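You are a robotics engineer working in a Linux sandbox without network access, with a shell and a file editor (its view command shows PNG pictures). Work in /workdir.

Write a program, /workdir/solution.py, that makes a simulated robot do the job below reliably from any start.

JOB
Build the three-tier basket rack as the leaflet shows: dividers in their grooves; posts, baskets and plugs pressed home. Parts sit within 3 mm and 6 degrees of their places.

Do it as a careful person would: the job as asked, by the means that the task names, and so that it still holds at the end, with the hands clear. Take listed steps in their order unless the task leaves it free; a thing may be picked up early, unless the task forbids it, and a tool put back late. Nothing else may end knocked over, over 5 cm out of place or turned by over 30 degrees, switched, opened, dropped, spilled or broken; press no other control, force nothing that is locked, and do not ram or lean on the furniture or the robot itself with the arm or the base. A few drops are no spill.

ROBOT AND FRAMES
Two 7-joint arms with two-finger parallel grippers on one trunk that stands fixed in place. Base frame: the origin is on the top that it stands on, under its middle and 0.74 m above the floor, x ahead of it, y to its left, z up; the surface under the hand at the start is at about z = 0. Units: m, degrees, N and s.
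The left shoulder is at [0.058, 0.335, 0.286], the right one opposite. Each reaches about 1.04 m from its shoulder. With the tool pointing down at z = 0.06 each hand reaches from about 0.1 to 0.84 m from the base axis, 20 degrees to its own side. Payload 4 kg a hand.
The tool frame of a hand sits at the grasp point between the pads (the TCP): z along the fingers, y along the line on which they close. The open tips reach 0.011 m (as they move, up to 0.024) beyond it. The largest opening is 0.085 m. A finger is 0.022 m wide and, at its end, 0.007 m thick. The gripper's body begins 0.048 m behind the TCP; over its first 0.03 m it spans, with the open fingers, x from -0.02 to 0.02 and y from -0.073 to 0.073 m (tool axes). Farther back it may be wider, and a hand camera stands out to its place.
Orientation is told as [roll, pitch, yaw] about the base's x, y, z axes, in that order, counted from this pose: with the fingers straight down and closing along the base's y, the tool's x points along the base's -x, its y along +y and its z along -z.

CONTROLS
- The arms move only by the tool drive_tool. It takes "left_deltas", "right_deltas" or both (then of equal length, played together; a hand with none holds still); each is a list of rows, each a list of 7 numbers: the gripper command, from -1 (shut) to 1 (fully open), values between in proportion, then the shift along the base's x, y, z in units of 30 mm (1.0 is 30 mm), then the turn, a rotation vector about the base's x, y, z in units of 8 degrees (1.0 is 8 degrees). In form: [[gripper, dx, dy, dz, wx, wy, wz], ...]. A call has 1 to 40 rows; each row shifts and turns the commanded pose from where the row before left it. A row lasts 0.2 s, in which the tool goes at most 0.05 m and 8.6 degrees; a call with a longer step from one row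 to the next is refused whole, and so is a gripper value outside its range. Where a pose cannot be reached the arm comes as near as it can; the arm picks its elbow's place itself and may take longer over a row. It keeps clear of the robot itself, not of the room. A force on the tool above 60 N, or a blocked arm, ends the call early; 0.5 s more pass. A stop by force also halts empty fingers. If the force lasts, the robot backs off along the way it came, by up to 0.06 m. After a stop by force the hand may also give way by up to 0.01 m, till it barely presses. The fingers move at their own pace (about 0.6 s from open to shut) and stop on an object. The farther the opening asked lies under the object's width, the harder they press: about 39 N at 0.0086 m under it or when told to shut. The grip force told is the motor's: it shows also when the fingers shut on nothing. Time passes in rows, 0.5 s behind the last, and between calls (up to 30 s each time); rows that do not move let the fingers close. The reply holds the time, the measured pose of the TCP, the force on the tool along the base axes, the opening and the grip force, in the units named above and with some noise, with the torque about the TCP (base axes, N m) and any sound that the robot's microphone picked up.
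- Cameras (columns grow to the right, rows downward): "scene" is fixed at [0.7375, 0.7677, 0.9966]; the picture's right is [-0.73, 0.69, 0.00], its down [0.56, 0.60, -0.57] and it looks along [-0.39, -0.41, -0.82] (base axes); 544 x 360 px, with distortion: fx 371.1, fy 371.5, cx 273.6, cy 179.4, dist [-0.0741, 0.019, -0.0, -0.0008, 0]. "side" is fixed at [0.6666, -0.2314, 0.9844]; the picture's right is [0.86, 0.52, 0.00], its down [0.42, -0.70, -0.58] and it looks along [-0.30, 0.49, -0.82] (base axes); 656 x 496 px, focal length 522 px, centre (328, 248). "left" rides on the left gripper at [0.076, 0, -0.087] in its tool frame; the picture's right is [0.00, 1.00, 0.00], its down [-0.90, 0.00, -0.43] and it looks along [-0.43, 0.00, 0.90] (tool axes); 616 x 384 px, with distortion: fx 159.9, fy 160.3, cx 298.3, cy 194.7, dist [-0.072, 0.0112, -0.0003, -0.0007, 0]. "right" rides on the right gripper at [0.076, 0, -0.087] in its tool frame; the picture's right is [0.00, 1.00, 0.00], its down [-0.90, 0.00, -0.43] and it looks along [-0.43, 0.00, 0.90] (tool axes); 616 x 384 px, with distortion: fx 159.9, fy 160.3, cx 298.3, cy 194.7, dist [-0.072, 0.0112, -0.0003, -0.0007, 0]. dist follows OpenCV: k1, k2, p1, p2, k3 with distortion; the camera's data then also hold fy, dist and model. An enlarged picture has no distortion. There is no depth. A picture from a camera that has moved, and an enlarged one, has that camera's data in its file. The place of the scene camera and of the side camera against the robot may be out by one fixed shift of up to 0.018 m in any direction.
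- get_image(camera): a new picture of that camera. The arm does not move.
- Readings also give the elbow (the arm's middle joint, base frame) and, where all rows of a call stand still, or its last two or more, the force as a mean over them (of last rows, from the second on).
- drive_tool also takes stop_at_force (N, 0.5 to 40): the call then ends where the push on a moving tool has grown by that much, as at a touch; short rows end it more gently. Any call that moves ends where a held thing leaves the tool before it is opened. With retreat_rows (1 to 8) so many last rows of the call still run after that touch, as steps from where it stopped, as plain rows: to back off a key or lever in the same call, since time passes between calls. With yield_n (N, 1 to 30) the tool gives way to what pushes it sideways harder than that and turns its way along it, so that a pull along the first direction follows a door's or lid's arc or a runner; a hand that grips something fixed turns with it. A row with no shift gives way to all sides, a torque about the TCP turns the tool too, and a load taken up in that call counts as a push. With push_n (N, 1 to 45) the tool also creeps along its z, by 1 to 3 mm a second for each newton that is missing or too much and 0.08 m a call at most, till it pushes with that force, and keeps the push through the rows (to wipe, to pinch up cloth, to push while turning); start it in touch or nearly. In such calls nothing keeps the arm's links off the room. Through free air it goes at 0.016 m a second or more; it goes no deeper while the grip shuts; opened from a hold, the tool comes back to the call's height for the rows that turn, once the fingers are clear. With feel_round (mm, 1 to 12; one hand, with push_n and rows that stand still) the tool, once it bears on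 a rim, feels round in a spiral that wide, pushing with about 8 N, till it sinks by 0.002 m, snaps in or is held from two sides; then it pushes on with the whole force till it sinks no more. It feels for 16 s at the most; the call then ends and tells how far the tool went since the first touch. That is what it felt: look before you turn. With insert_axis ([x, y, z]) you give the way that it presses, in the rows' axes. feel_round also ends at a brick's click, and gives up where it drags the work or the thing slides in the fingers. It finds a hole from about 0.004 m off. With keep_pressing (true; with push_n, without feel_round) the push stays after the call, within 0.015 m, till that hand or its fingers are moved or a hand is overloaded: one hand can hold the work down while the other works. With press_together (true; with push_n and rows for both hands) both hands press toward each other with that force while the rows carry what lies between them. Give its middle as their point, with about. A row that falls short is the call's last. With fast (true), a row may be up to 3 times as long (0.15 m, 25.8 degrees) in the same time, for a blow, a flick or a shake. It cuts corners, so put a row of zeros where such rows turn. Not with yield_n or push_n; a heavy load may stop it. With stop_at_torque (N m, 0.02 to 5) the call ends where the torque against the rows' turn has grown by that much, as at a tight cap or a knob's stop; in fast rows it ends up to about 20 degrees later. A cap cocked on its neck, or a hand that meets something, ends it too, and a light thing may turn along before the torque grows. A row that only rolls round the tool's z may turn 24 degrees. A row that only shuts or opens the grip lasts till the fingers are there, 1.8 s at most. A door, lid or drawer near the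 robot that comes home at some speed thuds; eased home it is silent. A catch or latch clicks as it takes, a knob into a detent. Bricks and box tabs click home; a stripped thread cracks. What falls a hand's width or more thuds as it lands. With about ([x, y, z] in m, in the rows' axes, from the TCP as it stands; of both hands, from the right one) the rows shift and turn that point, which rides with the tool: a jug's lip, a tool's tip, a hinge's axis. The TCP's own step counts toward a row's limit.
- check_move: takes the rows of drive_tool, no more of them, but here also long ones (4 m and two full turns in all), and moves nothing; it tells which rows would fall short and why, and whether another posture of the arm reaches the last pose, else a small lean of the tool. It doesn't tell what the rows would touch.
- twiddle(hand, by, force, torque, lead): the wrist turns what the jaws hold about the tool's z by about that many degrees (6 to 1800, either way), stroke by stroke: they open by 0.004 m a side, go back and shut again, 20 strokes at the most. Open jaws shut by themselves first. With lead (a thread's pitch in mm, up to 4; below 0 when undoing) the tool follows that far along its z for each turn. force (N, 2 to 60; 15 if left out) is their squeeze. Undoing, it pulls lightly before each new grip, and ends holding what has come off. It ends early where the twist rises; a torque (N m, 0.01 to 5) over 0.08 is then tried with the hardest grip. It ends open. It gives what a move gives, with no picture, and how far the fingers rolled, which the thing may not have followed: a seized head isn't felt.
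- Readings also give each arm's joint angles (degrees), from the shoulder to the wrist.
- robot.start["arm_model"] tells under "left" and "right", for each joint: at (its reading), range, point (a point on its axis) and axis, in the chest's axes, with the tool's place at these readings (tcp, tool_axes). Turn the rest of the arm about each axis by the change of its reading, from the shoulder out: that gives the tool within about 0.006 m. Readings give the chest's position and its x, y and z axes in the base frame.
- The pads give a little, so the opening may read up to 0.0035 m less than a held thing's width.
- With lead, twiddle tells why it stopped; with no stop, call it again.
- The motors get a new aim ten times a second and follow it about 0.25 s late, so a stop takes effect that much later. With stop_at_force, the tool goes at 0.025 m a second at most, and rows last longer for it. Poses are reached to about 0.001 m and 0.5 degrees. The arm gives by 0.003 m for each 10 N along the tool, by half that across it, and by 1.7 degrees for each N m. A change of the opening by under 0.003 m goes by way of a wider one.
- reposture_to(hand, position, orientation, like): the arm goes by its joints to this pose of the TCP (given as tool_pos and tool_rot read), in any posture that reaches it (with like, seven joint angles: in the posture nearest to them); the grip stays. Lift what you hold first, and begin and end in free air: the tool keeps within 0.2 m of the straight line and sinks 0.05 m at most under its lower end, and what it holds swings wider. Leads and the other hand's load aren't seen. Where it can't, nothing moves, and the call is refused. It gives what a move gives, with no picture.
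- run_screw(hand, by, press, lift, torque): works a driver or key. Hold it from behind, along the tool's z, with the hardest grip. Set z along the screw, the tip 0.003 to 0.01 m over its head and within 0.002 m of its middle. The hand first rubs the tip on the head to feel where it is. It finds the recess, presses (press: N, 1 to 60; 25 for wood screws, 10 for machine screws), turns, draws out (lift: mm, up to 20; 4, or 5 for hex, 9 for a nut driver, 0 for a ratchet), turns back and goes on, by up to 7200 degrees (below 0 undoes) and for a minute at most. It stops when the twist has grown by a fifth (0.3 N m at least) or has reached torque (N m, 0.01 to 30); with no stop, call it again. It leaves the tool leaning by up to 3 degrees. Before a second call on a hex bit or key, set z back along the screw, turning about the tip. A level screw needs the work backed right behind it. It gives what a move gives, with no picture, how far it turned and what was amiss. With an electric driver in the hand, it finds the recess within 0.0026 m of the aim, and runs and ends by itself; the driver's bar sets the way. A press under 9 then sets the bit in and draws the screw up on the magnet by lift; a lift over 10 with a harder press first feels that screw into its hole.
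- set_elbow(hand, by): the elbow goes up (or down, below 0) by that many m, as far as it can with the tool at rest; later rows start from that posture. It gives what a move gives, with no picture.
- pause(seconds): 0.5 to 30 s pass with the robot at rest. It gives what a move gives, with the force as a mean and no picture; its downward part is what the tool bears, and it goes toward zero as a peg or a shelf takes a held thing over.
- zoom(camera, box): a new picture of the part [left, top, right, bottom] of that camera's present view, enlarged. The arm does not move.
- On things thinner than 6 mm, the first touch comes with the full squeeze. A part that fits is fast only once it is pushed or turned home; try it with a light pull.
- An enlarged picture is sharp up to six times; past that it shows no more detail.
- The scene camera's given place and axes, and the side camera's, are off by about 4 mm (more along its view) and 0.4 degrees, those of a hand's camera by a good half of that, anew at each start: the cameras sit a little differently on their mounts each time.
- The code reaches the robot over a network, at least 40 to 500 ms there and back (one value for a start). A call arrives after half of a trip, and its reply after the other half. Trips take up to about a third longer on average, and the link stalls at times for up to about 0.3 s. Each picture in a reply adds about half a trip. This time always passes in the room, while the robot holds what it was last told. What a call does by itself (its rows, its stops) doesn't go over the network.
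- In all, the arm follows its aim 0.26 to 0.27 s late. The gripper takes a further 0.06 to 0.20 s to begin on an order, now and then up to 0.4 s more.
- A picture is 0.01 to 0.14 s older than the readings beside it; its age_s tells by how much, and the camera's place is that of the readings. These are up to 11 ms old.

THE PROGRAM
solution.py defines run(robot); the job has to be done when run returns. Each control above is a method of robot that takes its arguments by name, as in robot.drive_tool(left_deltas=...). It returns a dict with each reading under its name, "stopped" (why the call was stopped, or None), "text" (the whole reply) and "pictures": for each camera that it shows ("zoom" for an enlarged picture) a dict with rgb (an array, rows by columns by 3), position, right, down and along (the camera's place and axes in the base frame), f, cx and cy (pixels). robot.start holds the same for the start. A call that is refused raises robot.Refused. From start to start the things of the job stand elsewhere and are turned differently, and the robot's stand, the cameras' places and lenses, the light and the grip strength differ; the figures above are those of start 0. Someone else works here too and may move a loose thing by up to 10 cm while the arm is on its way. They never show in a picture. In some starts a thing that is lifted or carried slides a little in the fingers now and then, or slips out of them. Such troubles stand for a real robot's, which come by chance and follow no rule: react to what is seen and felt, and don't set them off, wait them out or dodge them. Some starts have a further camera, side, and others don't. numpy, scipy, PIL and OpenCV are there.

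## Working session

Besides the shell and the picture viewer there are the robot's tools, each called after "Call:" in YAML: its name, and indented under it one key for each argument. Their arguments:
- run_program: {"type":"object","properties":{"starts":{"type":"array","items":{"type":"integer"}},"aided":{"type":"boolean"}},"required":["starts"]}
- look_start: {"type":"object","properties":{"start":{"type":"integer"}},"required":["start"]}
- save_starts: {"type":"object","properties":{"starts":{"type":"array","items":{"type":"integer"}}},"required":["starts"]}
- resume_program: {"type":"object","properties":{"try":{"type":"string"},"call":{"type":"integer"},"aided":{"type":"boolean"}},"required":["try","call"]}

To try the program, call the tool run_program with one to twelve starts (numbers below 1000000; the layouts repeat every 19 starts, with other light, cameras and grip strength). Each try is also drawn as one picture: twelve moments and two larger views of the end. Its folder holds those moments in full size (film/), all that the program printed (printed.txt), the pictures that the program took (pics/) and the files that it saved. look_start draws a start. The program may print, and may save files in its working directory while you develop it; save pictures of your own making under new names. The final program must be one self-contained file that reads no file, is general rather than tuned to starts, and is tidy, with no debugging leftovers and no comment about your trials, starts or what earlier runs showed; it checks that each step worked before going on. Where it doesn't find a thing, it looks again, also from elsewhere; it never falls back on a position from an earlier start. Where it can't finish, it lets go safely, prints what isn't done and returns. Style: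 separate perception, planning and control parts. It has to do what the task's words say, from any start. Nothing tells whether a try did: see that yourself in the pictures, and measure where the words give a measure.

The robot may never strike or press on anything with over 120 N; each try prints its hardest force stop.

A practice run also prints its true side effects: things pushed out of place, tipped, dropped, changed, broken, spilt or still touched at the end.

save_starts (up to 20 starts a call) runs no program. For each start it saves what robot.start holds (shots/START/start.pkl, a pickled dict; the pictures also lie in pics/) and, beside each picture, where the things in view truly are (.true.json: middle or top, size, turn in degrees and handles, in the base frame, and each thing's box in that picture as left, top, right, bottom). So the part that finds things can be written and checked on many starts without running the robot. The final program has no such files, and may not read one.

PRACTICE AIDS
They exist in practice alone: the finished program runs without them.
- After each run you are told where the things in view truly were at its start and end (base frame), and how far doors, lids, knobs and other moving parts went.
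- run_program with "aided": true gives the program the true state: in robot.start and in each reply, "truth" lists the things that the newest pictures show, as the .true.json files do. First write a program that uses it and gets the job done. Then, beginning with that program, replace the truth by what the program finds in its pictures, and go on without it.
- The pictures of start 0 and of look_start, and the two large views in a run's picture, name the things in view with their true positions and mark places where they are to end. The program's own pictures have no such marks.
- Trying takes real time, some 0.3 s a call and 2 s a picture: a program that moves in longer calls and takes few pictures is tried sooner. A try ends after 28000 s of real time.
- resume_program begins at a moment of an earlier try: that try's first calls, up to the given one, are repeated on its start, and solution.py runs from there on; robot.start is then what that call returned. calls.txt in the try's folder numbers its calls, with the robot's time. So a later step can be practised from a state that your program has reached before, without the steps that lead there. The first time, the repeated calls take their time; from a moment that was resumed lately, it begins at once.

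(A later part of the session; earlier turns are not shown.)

Call:
run_program:
  starts: [62,63,64,65,66,67,68,69,70,71,72,73]
  aided: true

```text
start 62: the program ran to its end; ended at 888 s after 413 calls; force stops 0; side effects: none; picture: runs/029_start62/film.png
truly, at the start (base frame, m): grey divider middle [0.385, 0.55, 0.037], turned 90.0 degrees; grey divider middle [0.385, 0.595, 0.037], turned 90.0 degrees; grey divider middle [0.385, 0.64, 0.037], turned 90.0 degrees; grey divider middle [0.385, 0.685, 0.037], turned 90.0 degrees; pink basket middle [0.218, -0.005, 0.036], turned 90.0 degrees; yellow basket middle [0.218, 0.605, 0.036], turned 90.0 degrees; short post middle [0.415, -0.105, 0.067], turned 90.0 degrees; short post middle [0.415, -0.059, 0.067], turned 90.0 degrees; short post middle [0.415, -0.013, 0.067], turned 90.0 degrees; short post middle [0.415, 0.033, 0.067], turned 90.0 degrees; short post middle [0.35, -0.105, 0.067], turned 90.0 degrees; short post middle [0.35, -0.059, 0.067], turned 90.0 degrees; short post middle [0.35, -0.013, 0.067], turned 90.0 degrees; short post middle [0.35, 0.033, 0.067], turned 90.0 degrees; domed plug middle [0.489, -0.167, 0.012], turned -53.0 degrees; domed plug middle [0.406, 0.322, 0.024], turned 110.0 degrees
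truly, at the end (base frame, m): grey divider middle [0.22, 0.259, 0.052], turned 90.0 degrees; grey divider middle [0.22, 0.339, 0.052], turned 90.0 degrees; grey divider middle [0.22, 0.299, 0.157], turned 90.0 degrees; grey divider middle [0.218, 0.299, 0.262], turned 90.0 degrees; pink basket middle [0.218, 0.299, 0.153], turned 90.0 degrees; yellow basket middle [0.218, 0.299, 0.258], turned -90.0 degrees; short post middle [0.152, 0.409, 0.218], turned 165.0 degrees; short post middle [0.284, 0.409, 0.218], turned 90.0 degrees; short post middle [0.152, 0.189, 0.218], turned 119.0 degrees; short post middle [0.284, 0.189, 0.218], turned 135.0 degrees; short post middle [0.152, 0.409, 0.113], turned 90.0 degrees; short post middle [0.152, 0.189, 0.113], turned 134.0 degrees; short post middle [0.285, 0.409, 0.113], turned -166.0 degrees; short post middle [0.284, 0.189, 0.113], turned 120.0 degrees; domed plug middle [0.489, -0.167, 0.012], turned -53.0 degrees; domed plug middle [0.406, 0.322, 0.024], turned 110.0 degrees
post on the pink basket: the post did not go in
yellow basket on the pink basket: the yellow basket slipped from the fingers
divider on the yellow basket: the divider slipped from the fingers
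plug on the yellow basket: the plug slipped from the fingers
Stopped: window (12, 13, 14) passed.

start 63: the program ran to its end; ended at 801 s after 332 calls; force stops 0; side effects: none; picture: runs/029_start63/film.png
truly, at the start (base frame, m): grey divider middle [0.385, 0.55, 0.037], turned 90.0 degrees; grey divider middle [0.385, 0.595, 0.037], turned 90.0 degrees; grey divider middle [0.385, 0.64, 0.037], turned 90.0 degrees; grey divider middle [0.385, 0.685, 0.037], turned 90.0 degrees; pink basket middle [0.208, -0.026, 0.036], turned 76.0 degrees; yellow basket middle [0.218, 0.605, 0.036], turned 90.0 degrees; short post middle [0.415, -0.105, 0.067], turned 90.0 degrees; short post middle [0.415, -0.059, 0.067], turned 90.0 degrees; short post middle [0.415, -0.013, 0.067], turned 90.0 degrees; short post middle [0.415, 0.033, 0.067], turned 90.0 degrees; short post middle [0.35, -0.105, 0.067], turned 90.0 degrees; short post middle [0.35, -0.059, 0.067], turned 90.0 degrees; short post middle [0.35, -0.013, 0.067], turned 90.0 degrees; short post middle [0.35, 0.033, 0.067], turned 90.0 degrees; domed plug middle [0.455, -0.071, 0.024], turned 46.0 degrees; domed plug middle [0.483, 0.229, 0.012], turned -153.0 degrees
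truly, at the end (base frame, m): grey divider middle [0.218, 0.259, 0.052], turned 89.0 degrees; grey divider middle [0.219, 0.339, 0.052], turned -91.0 degrees; grey divider middle [0.385, 0.64, 0.037], turned 90.0 degrees; grey divider middle [0.385, 0.685, 0.037], turned 90.0 degrees; pink basket middle [0.208, -0.026, 0.036], turned 76.0 degrees; yellow basket middle [0.218, 0.605, 0.036], turned 90.0 degrees; short post middle [0.415, -0.105, 0.067], turned 90.0 degrees; short post middle [0.415, -0.059, 0.067], turned 90.0 degrees; short post middle [0.415, -0.013, 0.067], turned 90.0 degrees; short post middle [0.415, 0.033, 0.067], turned 90.0 degrees; short post middle [0.35, -0.105, 0.067], turned 90.0 degrees; short post middle [0.35, -0.059, 0.067], turned 90.0 degrees; short post middle [0.35, -0.013, 0.067], turned 90.0 degrees; short post middle [0.284, 0.409, 0.113], turned 64.0 degrees; domed plug middle [0.455, -0.071, 0.024], turned 46.0 degrees; domed plug middle [0.483, 0.229, 0.012], turned -153.0 degrees
divider on the blue basket: the divider slipped from the fingers
divider on the blue basket: the divider slipped from the fingers
post on the blue basket: the post slipped from the fingers
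post on the blue basket: the post did not go in
Stopped: window (0, 1, 2) passed.

start 64: the program ran to its end; ended at 693 s after 264 calls; force stops 0; side effects: none; picture: runs/029_start64/film.png
truly, at the start (base frame, m): grey divider middle [0.385, 0.55, 0.037], turned 90.0 degrees; grey divider middle [0.385, 0.595, 0.037], turned 90.0 degrees; grey divider middle [0.385, 0.64, 0.037], turned 90.0 degrees; grey divider middle [0.385, 0.685, 0.037], turned 90.0 degrees; pink basket middle [0.218, -0.005, 0.036], turned 90.0 degrees; yellow basket middle [0.218, 0.605, 0.036], turned 90.0 degrees; short post middle [0.415, -0.105, 0.067], turned 90.0 degrees; short post middle [0.415, -0.059, 0.067], turned 90.0 degrees; short post middle [0.415, -0.013, 0.067], turned 90.0 degrees; short post middle [0.415, 0.033, 0.067], turned 90.0 degrees; short post middle [0.35, -0.105, 0.067], turned 90.0 degrees; short post middle [0.35, -0.059, 0.067], turned 90.0 degrees; short post middle [0.35, -0.013, 0.067], turned 90.0 degrees; short post middle [0.35, 0.033, 0.067], turned 90.0 degrees; domed plug middle [0.171, 0.147, 0.024], turned 69.0 degrees; domed plug middle [0.488, -0.151, 0.012], turned -72.0 degrees
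truly, at the end (base frame, m): grey divider middle [0.22, 0.261, 0.052], turned 90.0 degrees; grey divider middle [0.22, 0.341, 0.052], turned 90.0 degrees; grey divider middle [0.22, 0.301, 0.157], turned 90.0 degrees; grey divider middle [0.385, 0.685, 0.037], turned 90.0 degrees; pink basket middle [0.219, 0.301, 0.153], turned 90.0 degrees; yellow basket middle [0.218, 0.605, 0.036], turned 90.0 degrees; short post middle [0.415, -0.105, 0.067], turned 90.0 degrees; short post middle [0.415, -0.059, 0.067], turned 90.0 degrees; short post middle [0.415, -0.013, 0.067], turned 90.0 degrees; short post middle [0.284, 0.19, 0.218], turned 74.0 degrees; short post middle [0.153, 0.411, 0.113], turned 105.0 degrees; short post middle [0.152, 0.191, 0.113], turned 133.0 degrees; short post middle [0.285, 0.41, 0.113], turned -180.0 degrees; short post middle [0.284, 0.19, 0.113], turned 120.0 degrees; domed plug middle [0.171, 0.147, 0.024], turned 69.0 degrees; domed plug middle [0.488, -0.151, 0.012], turned -72.0 degrees
pink basket on the blue basket: the pink basket slipped from the fingers
divider on the pink basket: the divider slipped from the fingers
post on the pink basket: the post slipped from the fingers
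Stopped: window (6, 7, 8) passed.

start 65: the program ran to its end; ended at 474 s after 177 calls; force stops 0; side effects: none; picture: runs/029_start65/film.png
truly, at the start (base frame, m): grey divider middle [0.385, 0.55, 0.037], turned 90.0 degrees; grey divider middle [0.385, 0.595, 0.037], turned 90.0 degrees; grey divider middle [0.385, 0.64, 0.037], turned 90.0 degrees; grey divider middle [0.385, 0.685, 0.037], turned 90.0 degrees; pink basket middle [0.194, -0.067, 0.036], turned 1.0 degrees; yellow basket middle [0.218, 0.605, 0.036], turned 90.0 degrees; short post middle [0.415, -0.105, 0.067], turned 90.0 degrees; short post middle [0.415, -0.059, 0.067], turned 90.0 degrees; short post middle [0.415, -0.013, 0.067], turned 90.0 degrees; short post middle [0.415, 0.033, 0.067], turned 90.0 degrees; short post middle [0.35, -0.105, 0.067], turned 90.0 degrees; short post middle [0.35, -0.059, 0.067], turned 90.0 degrees; short post middle [0.35, -0.013, 0.067], turned 90.0 degrees; short post middle [0.35, 0.033, 0.067], turned 90.0 degrees; domed plug middle [0.443, 0.281, 0.024], turned 179.0 degrees; domed plug middle [0.426, 0.125, 0.024], turned -149.0 degrees
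truly, at the end (base frame, m): grey divider middle [0.218, 0.259, 0.052], turned -90.0 degrees; grey divider middle [0.218, 0.339, 0.052], turned 90.0 degrees; grey divider middle [0.385, 0.64, 0.037], turned 90.0 degrees; grey divider middle [0.385, 0.685, 0.037], turned 90.0 degrees; pink basket middle [0.194, -0.067, 0.036], turned 1.0 degrees; yellow basket middle [0.218, 0.605, 0.036], turned 90.0 degrees; short post middle [0.415, -0.105, 0.067], turned 90.0 degrees; short post middle [0.415, -0.059, 0.067], turned 90.0 degrees; short post middle [0.415, -0.013, 0.067], turned 90.0 degrees; short post middle [0.415, 0.033, 0.067], turned 90.0 degrees; short post middle [0.35, -0.105, 0.067], turned 90.0 degrees; short post middle [0.35, -0.059, 0.067], turned 90.0 degrees; short post middle [0.35, -0.013, 0.067], turned 90.0 degrees; short post middle [0.285, 0.189, 0.113], turned 105.0 degrees; domed plug middle [0.443, 0.281, 0.024], turned 179.0 degrees; domed plug middle [0.426, 0.125, 0.024], turned -149.0 degrees
divider on the blue basket: the divider slipped from the fingers
divider on the blue basket: the divider slipped from the fingers
post on the blue basket: the post slipped from the fingers
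Stopped: window (0, 1, 2) passed.

start 66: the program ran to its end; ended at 1478 s after 467 calls; force stops 0; side effects: desk divider on the floor; picture: runs/029_start66/film.png
truly, at the start (base frame, m): grey divider middle [0.385, 0.55, 0.037], turned 90.0 degrees; grey divider middle [0.385, 0.595, 0.037], turned 90.0 degrees; grey divider middle [0.385, 0.64, 0.037], turned 90.0 degrees; grey divider middle [0.385, 0.685, 0.037], turned 90.0 degrees; pink basket middle [0.229, -0.046, 0.036], turned 95.0 degrees; yellow basket middle [0.218, 0.605, 0.036], turned 90.0 degrees; short post middle [0.415, -0.105, 0.067], turned 90.0 degrees; short post middle [0.415, -0.059, 0.067], turned 90.0 degrees; short post middle [0.415, -0.013, 0.067], turned 90.0 degrees; short post middle [0.415, 0.033, 0.067], turned 90.0 degrees; short post middle [0.35, -0.105, 0.067], turned 90.0 degrees; short post middle [0.35, -0.059, 0.067], turned 90.0 degrees; short post middle [0.35, -0.013, 0.067], turned 90.0 degrees; short post middle [0.35, 0.033, 0.067], turned 90.0 degrees; domed plug middle [0.49, 0.437, 0.012], turned -103.0 degrees; domed plug middle [0.368, 0.35, 0.024], turned -33.0 degrees
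truly, at the end (base frame, m): grey divider middle [0.22, 0.26, 0.052], turned 90.0 degrees; grey divider middle [0.22, 0.34, 0.052], turned 90.0 degrees; grey divider middle [0.22, 0.3, 0.157], turned 90.0 degrees; grey divider middle [0.965, 0.191, -0.739], turned -174.0 degrees; pink basket middle [0.219, 0.299, 0.153], turned -90.0 degrees; yellow basket middle [0.219, 0.299, 0.258], turned 90.0 degrees; short post middle [0.154, 0.41, 0.218], turned 147.0 degrees; short post middle [0.286, 0.409, 0.218], turned 105.0 degrees; short post middle [0.153, 0.19, 0.218], turned 135.0 degrees; short post middle [0.285, 0.189, 0.218], turned 134.0 degrees; short post middle [0.153, 0.41, 0.113], turned 91.0 degrees; short post middle [0.153, 0.19, 0.113], turned 134.0 degrees; short post middle [0.285, 0.41, 0.113], turned -166.0 degrees; short post middle [0.285, 0.19, 0.113], turned 119.0 degrees; domed plug middle [0.49, 0.437, 0.012], turned -103.0 degrees; domed plug middle [0.368, 0.35, 0.024], turned -33.0 degrees
yellow basket on the pink basket: the yellow basket slipped from the fingers
divider on the yellow basket: the divider slipped from the fingers
Stopped: a further divider is not to be seen.

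start 67: the program ran to its end; ended at 1440 s after 574 calls; force stops 0; side effects: none; picture: runs/029_start67/film.png
truly, at the start (base frame, m): grey divider middle [0.385, 0.55, 0.037], turned 90.0 degrees; grey divider middle [0.385, 0.595, 0.037], turned 90.0 degrees; grey divider middle [0.385, 0.64, 0.037], turned 90.0 degrees; grey divider middle [0.385, 0.685, 0.037], turned 90.0 degrees; pink basket middle [0.192, 0.0, 0.036], turned 117.0 degrees; yellow basket middle [0.218, 0.605, 0.036], turned 90.0 degrees; short post middle [0.415, -0.105, 0.067], turned 90.0 degrees; short post middle [0.415, -0.059, 0.067], turned 90.0 degrees; short post middle [0.415, -0.013, 0.067], turned 90.0 degrees; short post middle [0.415, 0.033, 0.067], turned 90.0 degrees; short post middle [0.35, -0.105, 0.067], turned 90.0 degrees; short post middle [0.35, -0.059, 0.067], turned 90.0 degrees; short post middle [0.35, -0.013, 0.067], turned 90.0 degrees; short post middle [0.35, 0.033, 0.067], turned 90.0 degrees; domed plug middle [0.438, 0.108, 0.024], turned -152.0 degrees; domed plug middle [0.452, 0.317, 0.024], turned -158.0 degrees
truly, at the end (base frame, m): grey divider middle [0.219, 0.259, 0.052], turned 90.0 degrees; grey divider middle [0.219, 0.339, 0.052], turned 90.0 degrees; grey divider middle [0.219, 0.299, 0.157], turned 90.0 degrees; grey divider middle [0.219, 0.299, 0.262], turned 90.0 degrees; pink basket middle [0.218, 0.299, 0.153], turned 90.0 degrees; yellow basket middle [0.218, 0.299, 0.258], turned 90.0 degrees; short post middle [0.153, 0.409, 0.218], turned 165.0 degrees; short post middle [0.285, 0.409, 0.218], turned 90.0 degrees; short post middle [0.152, 0.189, 0.218], turned 119.0 degrees; short post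 middle [0.284, 0.189, 0.218], turned 134.0 degrees; short post middle [0.152, 0.409, 0.113], turned 105.0 degrees; short post middle [0.153, 0.189, 0.113], turned 134.0 degrees; short post middle [0.284, 0.409, 0.113], turned -166.0 degrees; short post middle [0.285, 0.189, 0.113], turned 120.0 degrees; domed plug middle [0.152, 0.189, 0.283], turned 30.0 degrees; domed plug middle [0.305, 0.207, 0.022], turned 131.0 degrees
divider on the yellow basket: the divider slipped from the fingers
plug on the yellow basket: the plug slipped from the fingers
plug on the yellow basket: the plug slipped from the fingers
plug on the yellow basket: the plug slipped from the fingers
plug on the yellow basket: the plug cannot be taken where it is thought to be
plug on the yellow basket: the plug cannot be taken where it is thought to be
plug on the yellow basket: the plug cannot be taken where it is thought to be
plug on the yellow basket: the plug cannot be taken where it is thought to be
plug on the yellow basket: the plug cannot be taken where it is thought to be
plug on the yellow basket: the plug cannot be taken where it is thought to be
plug on the yellow basket: the plug cannot be taken where it is thought to be
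plug on the yellow basket: the plug cannot be taken where it is thought to be
plug on the yellow basket: the plug cannot be taken where it is thought to be
plug on the yellow basket: the plug cannot be taken where it is thought to be
plug on the yellow basket: the plug cannot be taken where it is thought to be
plug on the yellow basket: the plug cannot be taken where it is thought to be
Stopped: a step keeps failing.

start 68: the program ran to its end; ended at 1916 s after 833 calls; force stops 0; side effects: none; picture: runs/029_start68/film.png
truly, at the start (base frame, m): grey divider middle [0.385, 0.55, 0.037], turned 90.0 degrees; grey divider middle [0.385, 0.595, 0.037], turned 90.0 degrees; grey divider middle [0.385, 0.64, 0.037], turned 90.0 degrees; grey divider middle [0.385, 0.685, 0.037], turned 90.0 degrees; pink basket middle [0.189, 0.021, 0.036], turned -115.0 degrees; yellow basket middle [0.218, 0.605, 0.036], turned 90.0 degrees; short post middle [0.415, -0.105, 0.067], turned 90.0 degrees; short post middle [0.415, -0.059, 0.067], turned 90.0 degrees; short post middle [0.415, -0.013, 0.067], turned 90.0 degrees; short post middle [0.415, 0.033, 0.067], turned 90.0 degrees; short post middle [0.35, -0.105, 0.067], turned 90.0 degrees; short post middle [0.35, -0.059, 0.067], turned 90.0 degrees; short post middle [0.35, -0.013, 0.067], turned 90.0 degrees; short post middle [0.35, 0.033, 0.067], turned 90.0 degrees; domed plug middle [0.439, 0.108, 0.024], turned 0.0 degrees; domed plug middle [0.452, -0.053, 0.024], turned 4.0 degrees
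truly, at the end (base frame, m): grey divider middle [0.216, 0.261, 0.052], turned 90.0 degrees; grey divider middle [0.216, 0.341, 0.052], turned 90.0 degrees; grey divider middle [0.217, 0.3, 0.157], turned 90.0 degrees; grey divider middle [0.216, 0.3, 0.262], turned -91.0 degrees; pink basket middle [0.216, 0.301, 0.153], turned -90.0 degrees; yellow basket middle [0.216, 0.301, 0.258], turned 89.0 degrees; short post middle [0.151, 0.411, 0.218], turned 164.0 degrees; short post middle [0.283, 0.41, 0.218], turned 89.0 degrees; short post middle [0.149, 0.191, 0.218], turned 119.0 degrees; short post middle [0.281, 0.19, 0.218], turned 134.0 degrees; short post middle [0.151, 0.411, 0.113], turned 90.0 degrees; short post middle [0.149, 0.191, 0.113], turned 134.0 degrees; short post middle [0.283, 0.41, 0.113], turned -166.0 degrees; short post middle [0.282, 0.19, 0.113], turned 119.0 degrees; domed plug middle [0.281, 0.19, 0.283], turned 35.0 degrees; domed plug middle [0.151, 0.411, 0.283], turned 101.0 degrees
post on the blue basket: the post did not go in
divider on the pink basket: the divider did not go in
post on the pink basket: the post did not go in
divider on the yellow basket: the divider slipped from the fingers
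divider on the yellow basket: the divider was moved into the open
plug on the yellow basket: the plug slipped from the fingers
plug on the yellow basket: the plug was missed: the fingers shut at 0 mm
plug on the yellow basket: the plug was missed: the fingers shut at 0 mm
plug on the yellow basket: the plug was missed: the fingers shut at 0 mm
plug on the yellow basket: the plug was missed: the fingers shut at 0 mm
plug on the yellow basket: the plug was missed: the fingers shut at 0 mm
plug on the yellow basket: the plug was missed: the fingers shut at 0 mm
plug on the yellow basket: the plug was missed: the fingers met something
plug on the yellow basket: the plug slipped from the fingers
plug on the yellow basket: the plug was missed: the fingers met something
plug on the yellow basket: the plug was missed: the fingers shut at 0 mm
plug on the yellow basket: the plug slipped from the fingers
The rack is built.

start 69: the program ran to its end; ended at 1440 s after 489 calls; force stops 0; side effects: none; picture: runs/029_start69/film.png
truly, at the start (base frame, m): grey divider middle [0.435, 0.55, 0.037], turned 90.0 degrees; grey divider middle [0.435, 0.595, 0.037], turned 90.0 degrees; grey divider middle [0.435, 0.64, 0.037], turned 90.0 degrees; grey divider middle [0.435, 0.685, 0.037], turned 90.0 degrees; pink basket middle [0.205, 0.009, 0.036], turned -78.0 degrees; yellow basket middle [0.268, 0.605, 0.036], turned 90.0 degrees; short post middle [0.465, -0.105, 0.067], turned 90.0 degrees; short post middle [0.465, -0.059, 0.067], turned 90.0 degrees; short post middle [0.465, -0.013, 0.067], turned 90.0 degrees; short post middle [0.465, 0.033, 0.067], turned 90.0 degrees; short post middle [0.4, -0.105, 0.067], turned 90.0 degrees;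 short post middle [0.4, -0.059, 0.067], turned 90.0 degrees; short post middle [0.4, -0.013, 0.067], turned 90.0 degrees; short post middle [0.4, 0.033, 0.067], turned 90.0 degrees; domed plug middle [0.418, 0.127, 0.024], turned 135.0 degrees; domed plug middle [0.422, -0.141, 0.024], turned 4.0 degrees
truly, at the end (base frame, m): grey divider middle [0.269, 0.261, 0.052], turned 90.0 degrees; grey divider middle [0.267, 0.34, 0.052], turned -90.0 degrees; grey divider middle [0.435, 0.64, 0.037], turned 90.0 degrees; grey divider middle [0.435, 0.685, 0.037], turned 90.0 degrees; pink basket middle [0.231, -0.061, 0.036], turned -80.0 degrees; yellow basket middle [0.268, 0.605, 0.036], turned 90.0 degrees; short post middle [0.465, -0.105, 0.067], turned 90.0 degrees; short post middle [0.465, -0.059, 0.067], turned 90.0 degrees; short post middle [0.465, -0.013, 0.067], turned 90.0 degrees; short post middle [0.203, 0.411, 0.113], turned 89.0 degrees; short post middle [0.202, 0.191, 0.113], turned 118.0 degrees; short post middle [0.222, 0.127, 0.02], turned -100.0 degrees; short post middle [0.335, 0.41, 0.113], turned 126.0 degrees; short post middle [0.334, 0.19, 0.113], turned 103.0 degrees; domed plug middle [0.418, 0.127, 0.024], turned 135.0 degrees; domed plug middle [0.422, -0.141, 0.024], turned 4.0 degrees
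divider on the blue basket: the divider slipped from the fingers
post on the blue basket: the post slipped from the fingers
post on the blue basket: the post slipped from the fingers
post on the blue basket: the post was drawn into the open
post on the blue basket: the post was drawn into the open
post on the blue basket: the post was drawn into the open
post on the blue basket: the post was drawn into the open
post on the blue basket: the post was drawn into the open
post on the blue basket: the post was drawn into the open
post on the blue basket: the post was drawn into the open
post on the blue basket: the post slipped from the fingers
post on the blue basket: the post slipped from the fingers
Stopped: window (1, 3, 4, 5) passed.

start 70: the program ran to its end; ended at 1283 s after 517 calls; force stops 0; side effects: none; picture: runs/029_start70/film.png
truly, at the start (base frame, m): grey divider middle [0.385, 0.55, 0.037], turned 90.0 degrees; grey divider middle [0.385, 0.595, 0.037], turned 90.0 degrees; grey divider middle [0.385, 0.64, 0.037], turned 90.0 degrees; grey divider middle [0.385, 0.685, 0.037], turned 90.0 degrees; pink basket middle [0.182, -0.023, 0.036], turned 79.0 degrees; yellow basket middle [0.218, 0.605, 0.036], turned 90.0 degrees; short post middle [0.415, -0.105, 0.067], turned 90.0 degrees; short post middle [0.415, -0.059, 0.067], turned 90.0 degrees; short post middle [0.415, -0.013, 0.067], turned 90.0 degrees; short post middle [0.415, 0.033, 0.067], turned 90.0 degrees; short post middle [0.35, -0.105, 0.067], turned 90.0 degrees; short post middle [0.35, -0.059, 0.067], turned 90.0 degrees; short post middle [0.35, -0.013, 0.067], turned 90.0 degrees; short post middle [0.35, 0.033, 0.067], turned 90.0 degrees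; domed plug middle [0.456, -0.017, 0.024], turned 65.0 degrees; domed plug middle [0.443, 0.258, 0.024], turned -92.0 degrees
truly, at the end (base frame, m): grey divider middle [0.217, 0.26, 0.052], turned 90.0 degrees; grey divider middle [0.22, 0.34, 0.052], turned 90.0 degrees; grey divider middle [0.385, 0.64, 0.037], turned 90.0 degrees; grey divider middle [0.385, 0.685, 0.037], turned 90.0 degrees; pink basket middle [0.181, -0.027, 0.036], turned 80.0 degrees; yellow basket middle [0.218, 0.605, 0.036], turned 90.0 degrees; short post middle [0.415, -0.105, 0.067], turned 90.0 degrees; short post middle [0.415, -0.059, 0.067], turned 90.0 degrees; short post middle [0.415, -0.013, 0.067], turned 90.0 degrees; short post middle [0.153, 0.411, 0.113], turned 83.0 degrees; short post middle [0.151, 0.191, 0.113], turned 74.0 degrees; short post middle [0.284, 0.41, 0.113], turned -152.0 degrees; short post middle [0.226, 0.369, 0.035], turned -65.0 degrees; short post middle [0.284, 0.19, 0.113], turned 89.0 degrees; domed plug middle [0.456, -0.017, 0.024], turned 65.0 degrees; domed plug middle [0.443, 0.258, 0.024], turned -92.0 degrees
divider on the blue basket: the divider slipped from the fingers
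post on the blue basket: the post slipped from the fingers
post on the blue basket: the post is not home
post on the blue basket: the post did not go in
post on the blue basket: the post is not in its place
post on the blue basket: the post slipped from the fingers
post on the blue basket: the post slipped from the fingers
post on the blue basket: the post slipped from the fingers
Stopped: window (1, 3, 4, 5) passed.

start 71: the program ran to its end; ended at 742 s after 282 calls; force stops 0; side effects: none; picture: runs/029_start71/film.png
truly, at the start (base frame, m): grey divider middle [0.385, 0.55, 0.037], turned 90.0 degrees; grey divider middle [0.385, 0.595, 0.037], turned 90.0 degrees; grey divider middle [0.385, 0.64, 0.037], turned 90.0 degrees; grey divider middle [0.385, 0.685, 0.037], turned 90.0 degrees; pink basket middle [0.193, -0.024, 0.036], turned -123.0 degrees; yellow basket middle [0.218, 0.605, 0.036], turned 90.0 degrees; short post middle [0.415, -0.105, 0.067], turned 90.0 degrees; short post middle [0.415, -0.059, 0.067], turned 90.0 degrees; short post middle [0.415, -0.013, 0.067], turned 90.0 degrees; short post middle [0.415, 0.033, 0.067], turned 90.0 degrees; short post middle [0.35, -0.105, 0.067], turned 90.0 degrees; short post middle [0.35, -0.059, 0.067], turned 90.0 degrees; short post middle [0.35, -0.013, 0.067], turned 90.0 degrees; short post middle [0.35, 0.033, 0.067], turned 90.0 degrees; domed plug middle [0.344, 0.212, 0.024], turned -117.0 degrees; domed plug middle [0.395, -0.162, 0.012], turned -4.0 degrees
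truly, at the end (base frame, m): grey divider middle [0.22, 0.259, 0.052], turned 90.0 degrees; grey divider middle [0.218, 0.339, 0.052], turned -90.0 degrees; grey divider middle [0.385, 0.64, 0.037], turned 90.0 degrees; grey divider middle [0.385, 0.685, 0.037], turned 90.0 degrees; pink basket middle [0.193, -0.024, 0.036], turned -123.0 degrees; yellow basket middle [0.218, 0.605, 0.036], turned 90.0 degrees; short post middle [0.415, -0.105, 0.067], turned 90.0 degrees; short post middle [0.415, -0.059, 0.067], turned 90.0 degrees; short post middle [0.415, -0.013, 0.067], turned 90.0 degrees; short post middle [0.415, 0.033, 0.067], turned 90.0 degrees; short post middle [0.153, 0.411, 0.113], turned 117.0 degrees; short post middle [0.285, 0.41, 0.113], turned 93.0 degrees; short post middle [0.152, 0.19, 0.113], turned 141.0 degrees; short post middle [0.284, 0.189, 0.113], turned 63.0 degrees; domed plug middle [0.344, 0.212, 0.024], turned -117.0 degrees; domed plug middle [0.395, -0.162, 0.012], turned -4.0 degrees
divider on the blue basket: the divider slipped from the fingers
post on the blue basket: the post slipped from the fingers
post on the blue basket: the post slipped from the fingers
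post on the blue basket: the post slipped from the fingers
Stopped: window (1, 3, 4, 5) passed.

start 72: the program ran to its end; ended at 1301 s after 528 calls; force stops 0; side effects: none; picture: runs/029_start72/film.png
truly, at the start (base frame, m): grey divider middle [0.385, 0.55, 0.037], turned 90.0 degrees; grey divider middle [0.385, 0.595, 0.037], turned 90.0 degrees; grey divider middle [0.385, 0.64, 0.037], turned 90.0 degrees; grey divider middle [0.385, 0.685, 0.037], turned 90.0 degrees; pink basket middle [0.218, -0.005, 0.036], turned 90.0 degrees; yellow basket middle [0.218, 0.605, 0.036], turned 90.0 degrees; short post middle [0.415, -0.105, 0.067], turned 90.0 degrees; short post middle [0.415, -0.059, 0.067], turned 90.0 degrees; short post middle [0.415, -0.013, 0.067], turned 90.0 degrees; short post middle [0.415, 0.033, 0.067], turned 90.0 degrees; short post middle [0.35, -0.105, 0.067], turned 90.0 degrees; short post middle [0.35, -0.059, 0.067], turned 90.0 degrees; short post middle [0.35, -0.013, 0.067], turned 90.0 degrees; short post middle [0.35, 0.033, 0.067], turned 90.0 degrees; domed plug middle [0.381, 0.376, 0.024], turned 40.0 degrees; domed plug middle [0.487, 0.01, 0.012], turned -170.0 degrees
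truly, at the end (base frame, m): grey divider middle [0.22, 0.259, 0.052], turned 90.0 degrees; grey divider middle [0.22, 0.339, 0.052], turned 90.0 degrees; grey divider middle [0.22, 0.299, 0.157], turned 89.0 degrees; grey divider middle [0.385, 0.685, 0.037], turned 90.0 degrees; pink basket middle [0.219, 0.299, 0.153], turned -91.0 degrees; yellow basket middle [0.239, 0.62, 0.036], turned -62.0 degrees; short post middle [0.154, 0.41, 0.218], turned 149.0 degrees; short post middle [0.286, 0.408, 0.218], turned 104.0 degrees; short post middle [0.152, 0.19, 0.218], turned 74.0 degrees; short post middle [0.153, 0.41, 0.113], turned 45.0 degrees; short post middle [0.152, 0.19, 0.113], turned 89.0 degrees; short post middle [0.283, 0.189, 0.218], turned -80.0 degrees; short post middle [0.285, 0.409, 0.113], turned -166.0 degrees; short post middle [0.284, 0.189, 0.113], turned 120.0 degrees; domed plug middle [0.381, 0.376, 0.024], turned 40.0 degrees; domed plug middle [0.487, 0.01, 0.012], turned -170.0 degrees
post on the blue basket: the post slipped from the fingers
post on the blue basket: the post was drawn into the open
post on the blue basket: the post was drawn into the open
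post on the blue basket: the post was drawn into the open
yellow basket on the pink basket: the yellow basket slipped from the fingers
Stopped: a yellow basket is not to be seen.

start 73: the program ran to its end; ended at 1043 s after 476 calls; force stops 0; side effects: none; picture: runs/029_start73/film.png
truly, at the start (base frame, m): grey divider middle [0.385, 0.55, 0.037], turned 90.0 degrees; grey divider middle [0.385, 0.595, 0.037], turned 90.0 degrees; grey divider middle [0.385, 0.64, 0.037], turned 90.0 degrees; grey divider middle [0.385, 0.685, 0.037], turned 90.0 degrees; pink basket middle [0.163, -0.082, 0.036], turned -91.0 degrees; yellow basket middle [0.218, 0.605, 0.036], turned 90.0 degrees; short post middle [0.415, -0.105, 0.067], turned 90.0 degrees; short post middle [0.415, -0.059, 0.067], turned 90.0 degrees; short post middle [0.415, -0.013, 0.067], turned 90.0 degrees; short post middle [0.415, 0.033, 0.067], turned 90.0 degrees; short post middle [0.35, -0.105, 0.067], turned 90.0 degrees; short post middle [0.35, -0.059, 0.067], turned 90.0 degrees; short post middle [0.35, -0.013, 0.067], turned 90.0 degrees; short post middle [0.35, 0.033, 0.067], turned 90.0 degrees; domed plug middle [0.436, 0.188, 0.024], turned -82.0 degrees; domed plug middle [0.384, 0.376, 0.024], turned 102.0 degrees
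truly, at the end (base frame, m): grey divider middle [0.219, 0.26, 0.052], turned 90.0 degrees; grey divider middle [0.22, 0.34, 0.052], turned 90.0 degrees; grey divider middle [0.22, 0.3, 0.157], turned 89.0 degrees; grey divider middle [0.385, 0.685, 0.037], turned 90.0 degrees; pink basket middle [0.218, 0.3, 0.153], turned -90.0 degrees; yellow basket middle [0.218, 0.605, 0.036], turned 90.0 degrees; short post middle [0.152, 0.411, 0.218], turned 138.0 degrees; short post middle [0.285, 0.409, 0.218], turned 119.0 degrees; short post middle [0.151, 0.19, 0.218], turned 82.0 degrees; short post middle [0.283, 0.189, 0.218], turned 74.0 degrees; short post middle [0.153, 0.41, 0.113], turned 104.0 degrees; short post middle [0.152, 0.19, 0.113], turned 134.0 degrees; short post middle [0.285, 0.409, 0.113], turned -166.0 degrees; short post middle [0.284, 0.189, 0.113], turned 116.0 degrees; domed plug middle [0.436, 0.188, 0.024], turned -82.0 degrees; domed plug middle [0.384, 0.376, 0.024], turned 102.0 degrees
divider on the pink basket: the divider slipped from the fingers
post on the pink basket: the post slipped from the fingers
post on the pink basket: the post slipped from the fingers
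post on the pink basket: the post did not go in
post on the pink basket: the post slipped from the fingers
post on the pink basket: the post did not go in
Stopped: window (7, 9, 10, 11) passed.
```

```bash
cd /workdir; g(){ grep -n "@DROP\|PRINT\|TRUE\|@find\|@choose" runs/029_start$1/log.txt | cut -d: -f2- | sed 's/  */ /g' | cut -c1-130; }; echo 66; g 66 | tail -7; echo 72; g 72 | tail -7;  echo 69; g 69 | awk '/@DROP post/{n++} n==2' | head -34; echo 70; g 70 | awk '/@DROP post/{n++} n==1' | head -24
```

```text
66
 @choose_grasp ===== divider [0.3847 0.6858 0.061 ] left hold 0.00 use=fit open=0.022 cost 0.79 (0.2s)
 @DROP divider at [0.3322 0.381 0.3757]
PRINT divider on the yellow basket: the divider slipped from the fingers
 TRUE grey divider [0.965, 0.191, -0.739] yaw -174.0 tilt 90
 @find None (177.4s)
 @find None (152.3s)
PRINT Stopped: a further divider is not to be seen.
72
 TRUE short post [0.283, 0.189, 0.218] yaw -80.0 tilt 0
 @DROP yellow basket at [0.2626 0.4849 0.3943]
PRINT yellow basket on the pink basket: the yellow basket slipped from the fingers
 TRUE yellow basket [0.239, 0.62, 0.036] yaw -62.0 tilt 180
 @find None (4.0s)
 @find None (2.8s)
PRINT Stopped: a yellow basket is not to be seen.
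69
 @DROP post at [0.2763 0.1362 0.2244]
PRINT post on the blue basket: the post slipped from the fingers
 TRUE short post [0.212, 0.134, 0.02] yaw -104.0 tilt 90
 @find post [251.5 123.6 20.3] [ -0. 89.9 -14.4] (4.8s)
PRINT post on the blue basket: the post was drawn into the open
 @find post [161.8 146.3 20.7] [180. 89.8 -13.7] (4.5s)
PRINT post on the blue basket: the post was drawn into the open
 @find post [161.7 146.4 20.6] [180. 89.9 -13.7] (4.8s)
PRINT post on the blue basket: the post was drawn into the open
 TRUE pink basket [0.211, 0.001, 0.036] yaw -82.0 tilt 0
 @find post [161.8 146.4 20.5] [180. 89.7 -13.6] (4.7s)
PRINT post on the blue basket: the post was drawn into the open
 @find post [161.9 146.5 20.6] [-180. 89.9 -13.6] (5.0s)
PRINT post on the blue basket: the post was drawn into the open
 @find post [162. 146.5 20.6] [180. 89.9 -13.6] (5.0s)
PRINT post on the blue basket: the post was drawn into the open
 TRUE short post [0.214, 0.134, 0.02] yaw -103.0 tilt 90
 @find post [253.4 123. 22.2] [ 0. 89.5 -13.5] (4.7s)
PRINT post on the blue basket: the post was drawn into the open
 TRUE pink basket [0.231, -0.061, 0.036] yaw -80.0 tilt 0
 TRUE short post [0.222, 0.127, 0.02] yaw -100.0 tilt 90
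 @find post [170. 136.3 20.2] [180. 90. -9.9] (10.7s)
 @choose_grasp ===== post [ 0.3984 -0.105 0.1196] right hold 0.16 use=fit open=0.031 cost 1.39 (13.7s)
70
 @DROP post at [0.1867 0.1724 0.2302]
PRINT post on the blue basket: the post slipped from the fingers
 TRUE short post [0.183, 0.139, 0.05] yaw 156.0 tilt 50
 @find post [182. 107.9 24. ] [180. 50.1 89. ] (25.7s)
 @choose_grasp ===== post [0.182 0.1079 0.024 ] right hold 0.62 use=pass open=0.031 cost 3.56 (3.2s)
 TRUE pink basket [0.181, -0.027, 0.036] yaw 80.0 tilt 0
 TRUE short post [0.388, -0.134, 0.283] yaw 15.0 tilt 116
 TRUE short post [0.286, 0.41, 0.197] yaw -32.0 tilt 179
 TRUE short post [0.28, 0.41, 0.124] yaw -32.0 tilt 175
PRINT post on the blue basket: the post is not home
 @choose_grasp ===== post [0.2758 0.4104 0.1742] left hold 0.16 use=fit open=0.031 cost 1.06 (0.7s)
 TRUE short post [0.285, 0.41, 0.187] yaw -46.0 tilt 180
PRINT post on the blue basket: the post did not go in
 TRUE short post [0.282, 0.409, 0.19] yaw -46.0 tilt 179
 TRUE short post [0.226, 0.369, 0.035] yaw -65.0 tilt 90
PRINT post on the blue basket: the post is not in its place
 @find post [272.9 390.9 37.1] [-0. 89.9 25. ] (30.7s)
 @choose_grasp ===== post [ 0.3486 -0.0585 0.1196] left hold 0.16 use=fit open=0.031 cost 1.76 (5.5s)
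```

```bash
cd /workdir; for r in runs/0*/; do [ -f $r/log.txt ] && awk '/@DROP/{d=1} /PRINT.*slipped/{ if(!d){sub(/.*: the /,""); sub(/ slipped.*/,""); print "slip " $0}; d=0} /@choose_grasp =====/{print "pick " ($3=="pink"||$3=="yellow"?"basket":$3)}' $r/log.txt; done | sort | uniq -c; awk '/@find post \[251.5/{n=1} n&&/^#/&&/drive/{print; k++} k>=12{exit}' runs/029_start69/log.txt | sed 's/STOP:stopped.*/STOP/; s/ T\[[^]]*\]//; s/  */ /g' | cut -c1-170; echo 68;  grep "@DROP\|PRINT\|TRUE\|@find\|@choose\|stop=2.5\|stop=6" runs/029_start68/log.txt | awk '/@DROP plug/{n++} n>=1' | sed 's/STOP:stopped.*/STOP/; s/ [TF]\[[^]]*\]//g; s/  */ /g; s/plug on the yellow basket: the plug//; s/drive g=[^ ]* //; s/t=[0-9.]* //' | cut -c1-130 | head -60
```

```text
    143 pick basket
    297 pick divider
    179 pick plug
    566 pick post
      6 slip divider
      3 slip pink basket
      4 slip plug
      9 slip post
      1 slip yellow basket
#314 t=837.6 r drive g=-1.00 d=[0. 0. 0.] -> [0.1987, 0.138, 0.1451] [0.0, -20.1, 80.2] F[-0.7, 0.5, -0.1] w=0.0 
#316 t=844.8 r drive g=-1.00 d=[ -3.4 6. -43.5] stop=3 -> [0.1542, 0.1471, 0.0515] [0.0, -17.9, 119.8] F[0.1, 0.1, -0.5] w=0.0 STOP
#317 t=850.3 r drive g=-1.00 d=[-69.3 40. 0. ] push=3 stop=9 -> [0.0857, 0.1863, 0.026] [0.0, -17.9, 119.8] F[-0.5, 0.3, 1.3] w=0.0 STOP
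#318 t=851.8 r drive g=-1.00 d=[ 3.1 -5.4 39.5] -> [0.0887, 0.1802, 0.0656] [0.0, -17.9, 119.8] F[-0.1, -0.6, 0.3] w=0.0 
#330 t=897.8 r drive g=-1.00 d=[ 0. 0. -44.] stop=3 -> [0.1703, 0.1465, 0.0523] [0.0, -0.1, -60.2] F[0.5, 0.1, 0.2] w=0.0 STOP
#331 t=899.8 r drive g=-1.00 d=[115.9 -31.1 0. ] push=3 stop=9 -> [0.1755, 0.1454, 0.0524] [-0.1, 0.0, -60.2] F[-0.2, -0.5, 1.1] w=0.0 STOP
#332 t=901.4 r drive g=-1.00 d=[ 0. 0. 40.] -> [0.1749, 0.1451, 0.0929] [-0.1, 0.0, -60.1] F[0.6, 0.0, 0.5] w=0.0 
#343 t=948.0 r drive g=-1.00 d=[ 0. 0. -44.] stop=3 -> [0.1671, 0.1484, 0.0521] [-0.2, 0.1, -0.2] F[0.0, -0.3, 0.3] w=0.0 STOP
#344 t=951.6 r drive g=-1.00 d=[115.9 -31.1 0. ] push=3 stop=9 -> [0.2068, 0.1381, 0.0522] [-0.3, 0.1, -0.3] F[-0.4, 0.2, 1.0] w=0.0 STOP
#345 t=953.2 r drive g=-1.00 d=[ 0. 0. 40.] -> [0.2057, 0.1393, 0.0922] [-0.2, 0.1, -0.2] F[0.1, 0.2, 0.0] w=0.0 
#357 t=1008.6 r drive g=-1.00 d=[ 3.4 6. -43.5] stop=3 -> [0.165, 0.1488, 0.0546] [0.1, -18.1, 59.7] F[0.3, 0.2, 0.9] w=0.0 STOP
#358 t=1011.6 r drive g=-1.00 d=[115.9 -31.1 0. ] push=3 stop=9 -> [0.1921, 0.142, 0.0546] [-0.2, -17.9, 59.9] F[1.1, -1.7, 2.0] w=0.0 STOP
68
 @DROP plug at [0.3324 0.1611 0.3137]
PRINT  slipped from the fingers
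 TRUE domed plug [0.39, -0.098, 0.022] yaw 118.0 tilt 68
 @find plug [ 381.9 -105.8 27.7] [ 0. 64.5 -136.5] (18.4s)
 @choose_grasp ===== plug [ 0.3819 -0.1058 0.0277] right hold 0.50 use=move open=0.034 cost 17.97 (3.6s)
#563 r d=[ 0.4 0. -41.7] stop=6 -> [0.3862, -0.1014, 0.0512] [0.0, -45.7, -136.4] w=0.0341 
#564 r d=[ 0. 0. -12.] stop=2.5 -> [0.3873, -0.101, 0.047] [0.0, -45.7, -136.5] w=0.0341 STOP
PRINT  was missed: the fingers shut at 0 mm
 TRUE domed plug [0.392, -0.098, 0.022] yaw 139.0 tilt 67
 @find plug [ 389.1 -107.8 26.9] [ 0. 67.1 -102.9] (6.6s)
 @choose_grasp ===== plug [ 0.3891 -0.1078 0.0269] left hold 0.50 use=move open=0.034 cost 18.56 (3.7s)
#582 l d=[ -0. -0.3 -42.3] stop=6 -> [0.3894, -0.1034, 0.0519] [-0.1, -42.8, -102.9] w=0.0341 
#584 l d=[ 0. 0. -12.] stop=2.5 -> [0.3903, -0.1024, 0.0504] [0.0, -42.8, -102.9] w=0.0341 STOP
PRINT  was missed: the fingers shut at 0 mm
 @find plug [ 389.3 -107.9 26.8] [ 0. 67.9 -100.4] (7.2s)
 @choose_grasp ===== plug [ 0.3893 -0.1079 0.0268] left hold 0.50 use=move open=0.034 cost 18.83 (3.9s)
#604 l d=[ -0.2 -0.1 -42.3] stop=6 -> [0.3901, -0.1029, 0.052] [-0.3, 42.1, 79.5] w=0.0341 
#605 l d=[ -0. 0. -12.] stop=2.5 -> [0.3903, -0.1026, 0.0503] [-0.3, 42.1, 79.4] w=0.0341 STOP
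PRINT  was missed: the fingers shut at 0 mm
 @find plug [ 389.6 -107.8 27. ] [ 0. 67.1 -99.4] (6.8s)
 @choose_grasp ===== plug [ 0.3896 -0.1078 0.027 ] right hold 0.50 use=move open=0.034 cost 19.35 (4.0s)
#622 r d=[ 0.2 0.1 -42.5] stop=6 -> [0.3906, -0.102, 0.0507] [0.1, 43.0, 80.8] w=0.034 
#623 r d=[ -0. 0. -12.] stop=2.5 -> [0.3908, -0.1016, 0.0504] [0.1, 42.9, 80.7] w=0.034 STOP
PRINT  was missed: the fingers shut at 0 mm
 TRUE domed plug [0.392, -0.096, 0.022] yaw 142.0 tilt 68
 @find plug [ 389.5 -106.7 26.8] [ -0. 67.6 -98.3] (6.7s)
 @choose_grasp ===== plug [ 0.3895 -0.1067 0.0268] right hold 3.00 use=move open=0.027 cost 20.46 (4.1s)
#638 r d=[ 10. -0.8 -41.2] stop=6 -> [0.3841, -0.1023, 0.051] [18.4, -41.7, -104.8] w=0.0269 
#640 r d=[ 2.9 -0.1 -11.7] stop=2.5 -> [0.3844, -0.1006, 0.0478] [18.5, -41.7, -104.8] w=0.0269 STOP
PRINT  was missed: the fingers shut at 0 mm
 TRUE domed plug [0.392, -0.094, 0.022] yaw 149.0 tilt 67
 @find plug [ 390.6 -104.7 27.1] [ 0. 66.9 -94.2] (6.6s)
 @choose_grasp ===== plug [ 0.3906 -0.1047 0.0271] right hold 0.50 use=move open=0.034 cost 21.33 (4.1s)
#655 r d=[ -0.1 0.1 -41.7] stop=6 -> [0.3913, -0.1, 0.0528] [-0.2, -42.9, -94.1] w=0.034 
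#656 r d=[ 0. 0. -12.] stop=2.5 -> [0.3913, -0.0992, 0.0487] [-0.1, -42.8, -94.2] w=0.034 STOP
PRINT  was missed: the fingers shut at 0 mm
 TRUE yellow basket [0.218, 0.3, 0.258] yaw 89.0 tilt 0
 TRUE short post [0.151, 0.19, 0.113] yaw 134.0 tilt 0
 TRUE short post [0.283, 0.189, 0.113] yaw 119.0 tilt 0
 TRUE domed plug [0.375, -0.089, 0.022] yaw 160.0 tilt 68
 TRUE domed plug [0.45, -0.054, 0.024] yaw 3.0 tilt 0
 @find plug [369.1 -97.9 27.1] [ 0. 66. -124.8] (6.7s)
 @choose_grasp ===== plug [ 0.3691 -0.0979 0.0271] right hold 4.33 use=fit open=0.040 cost 8.84 (3.7s)
#672 r d=[-15. 16.8 -44.5] stop=6 -> [0.3712, -0.1103, 0.0451] [-27.5, 9.8, -142.8] w=0.0409 STOP
PRINT  was missed: the fingers met something
 @find plug [369.1 -98.1 27.1] [ 0. 66.3 -124.1] (6.7s)
 @choose_grasp ===== plug [ 0.3691 -0.0981 0.0271] right hold 5.33 use=fit open=0.040 cost 12.19 (4.2s)
#685 r d=[-16.1 16.6 -44.1] stop=6 -> [0.3736, -0.106, 0.0431] [27.0, 0.7, 43.3] w=0.0414 
 TRUE domed plug [0.283, 0.188, 0.334] yaw 35.0 tilt 2
 @choose_grasp ===== plug [0.451 0.0147 0.0351] left hold 0.00 use=fit open=0.040 cost 1.70 (0.4s)
 TRUE domed plug [0.283, 0.189, 0.283] yaw 35.0 tilt 1
#712 l d=[ 0.4 -0.4 -50.1] stop=6 -> [0.4485, 0.016, 0.0479] [0.0, 0.2, -179.9] w=0.0408 
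 @DROP plug at [0.2706 0.0797 0.2861]
PRINT  slipped from the fingers
 @find plug [220.5 -48.2 26.4] [ 0. 70.8 73.2] (6.5s)
 @choose_grasp ===== plug [ 0.2205 -0.0482 0.0264] right hold 3.33 use=fit open=0.040 cost 4.01 (0.9s)
#735 r d=[-12.2 2.3 -47.9] stop=6 -> [0.2267, -0.0376, 0.0422] [16.0, 29.1, 86.3] w=0.0406 STOP
PRINT  was missed: the fingers met something
 @find plug [221.4 -48.7 25. ] [-0. 73.8 70.1] (6.8s)
 @choose_grasp ===== plug [ 0.2214 -0.0487 0.025 ] right hold 1.50 use=pass open=0.027 cost 4.15 (1.2s)
```

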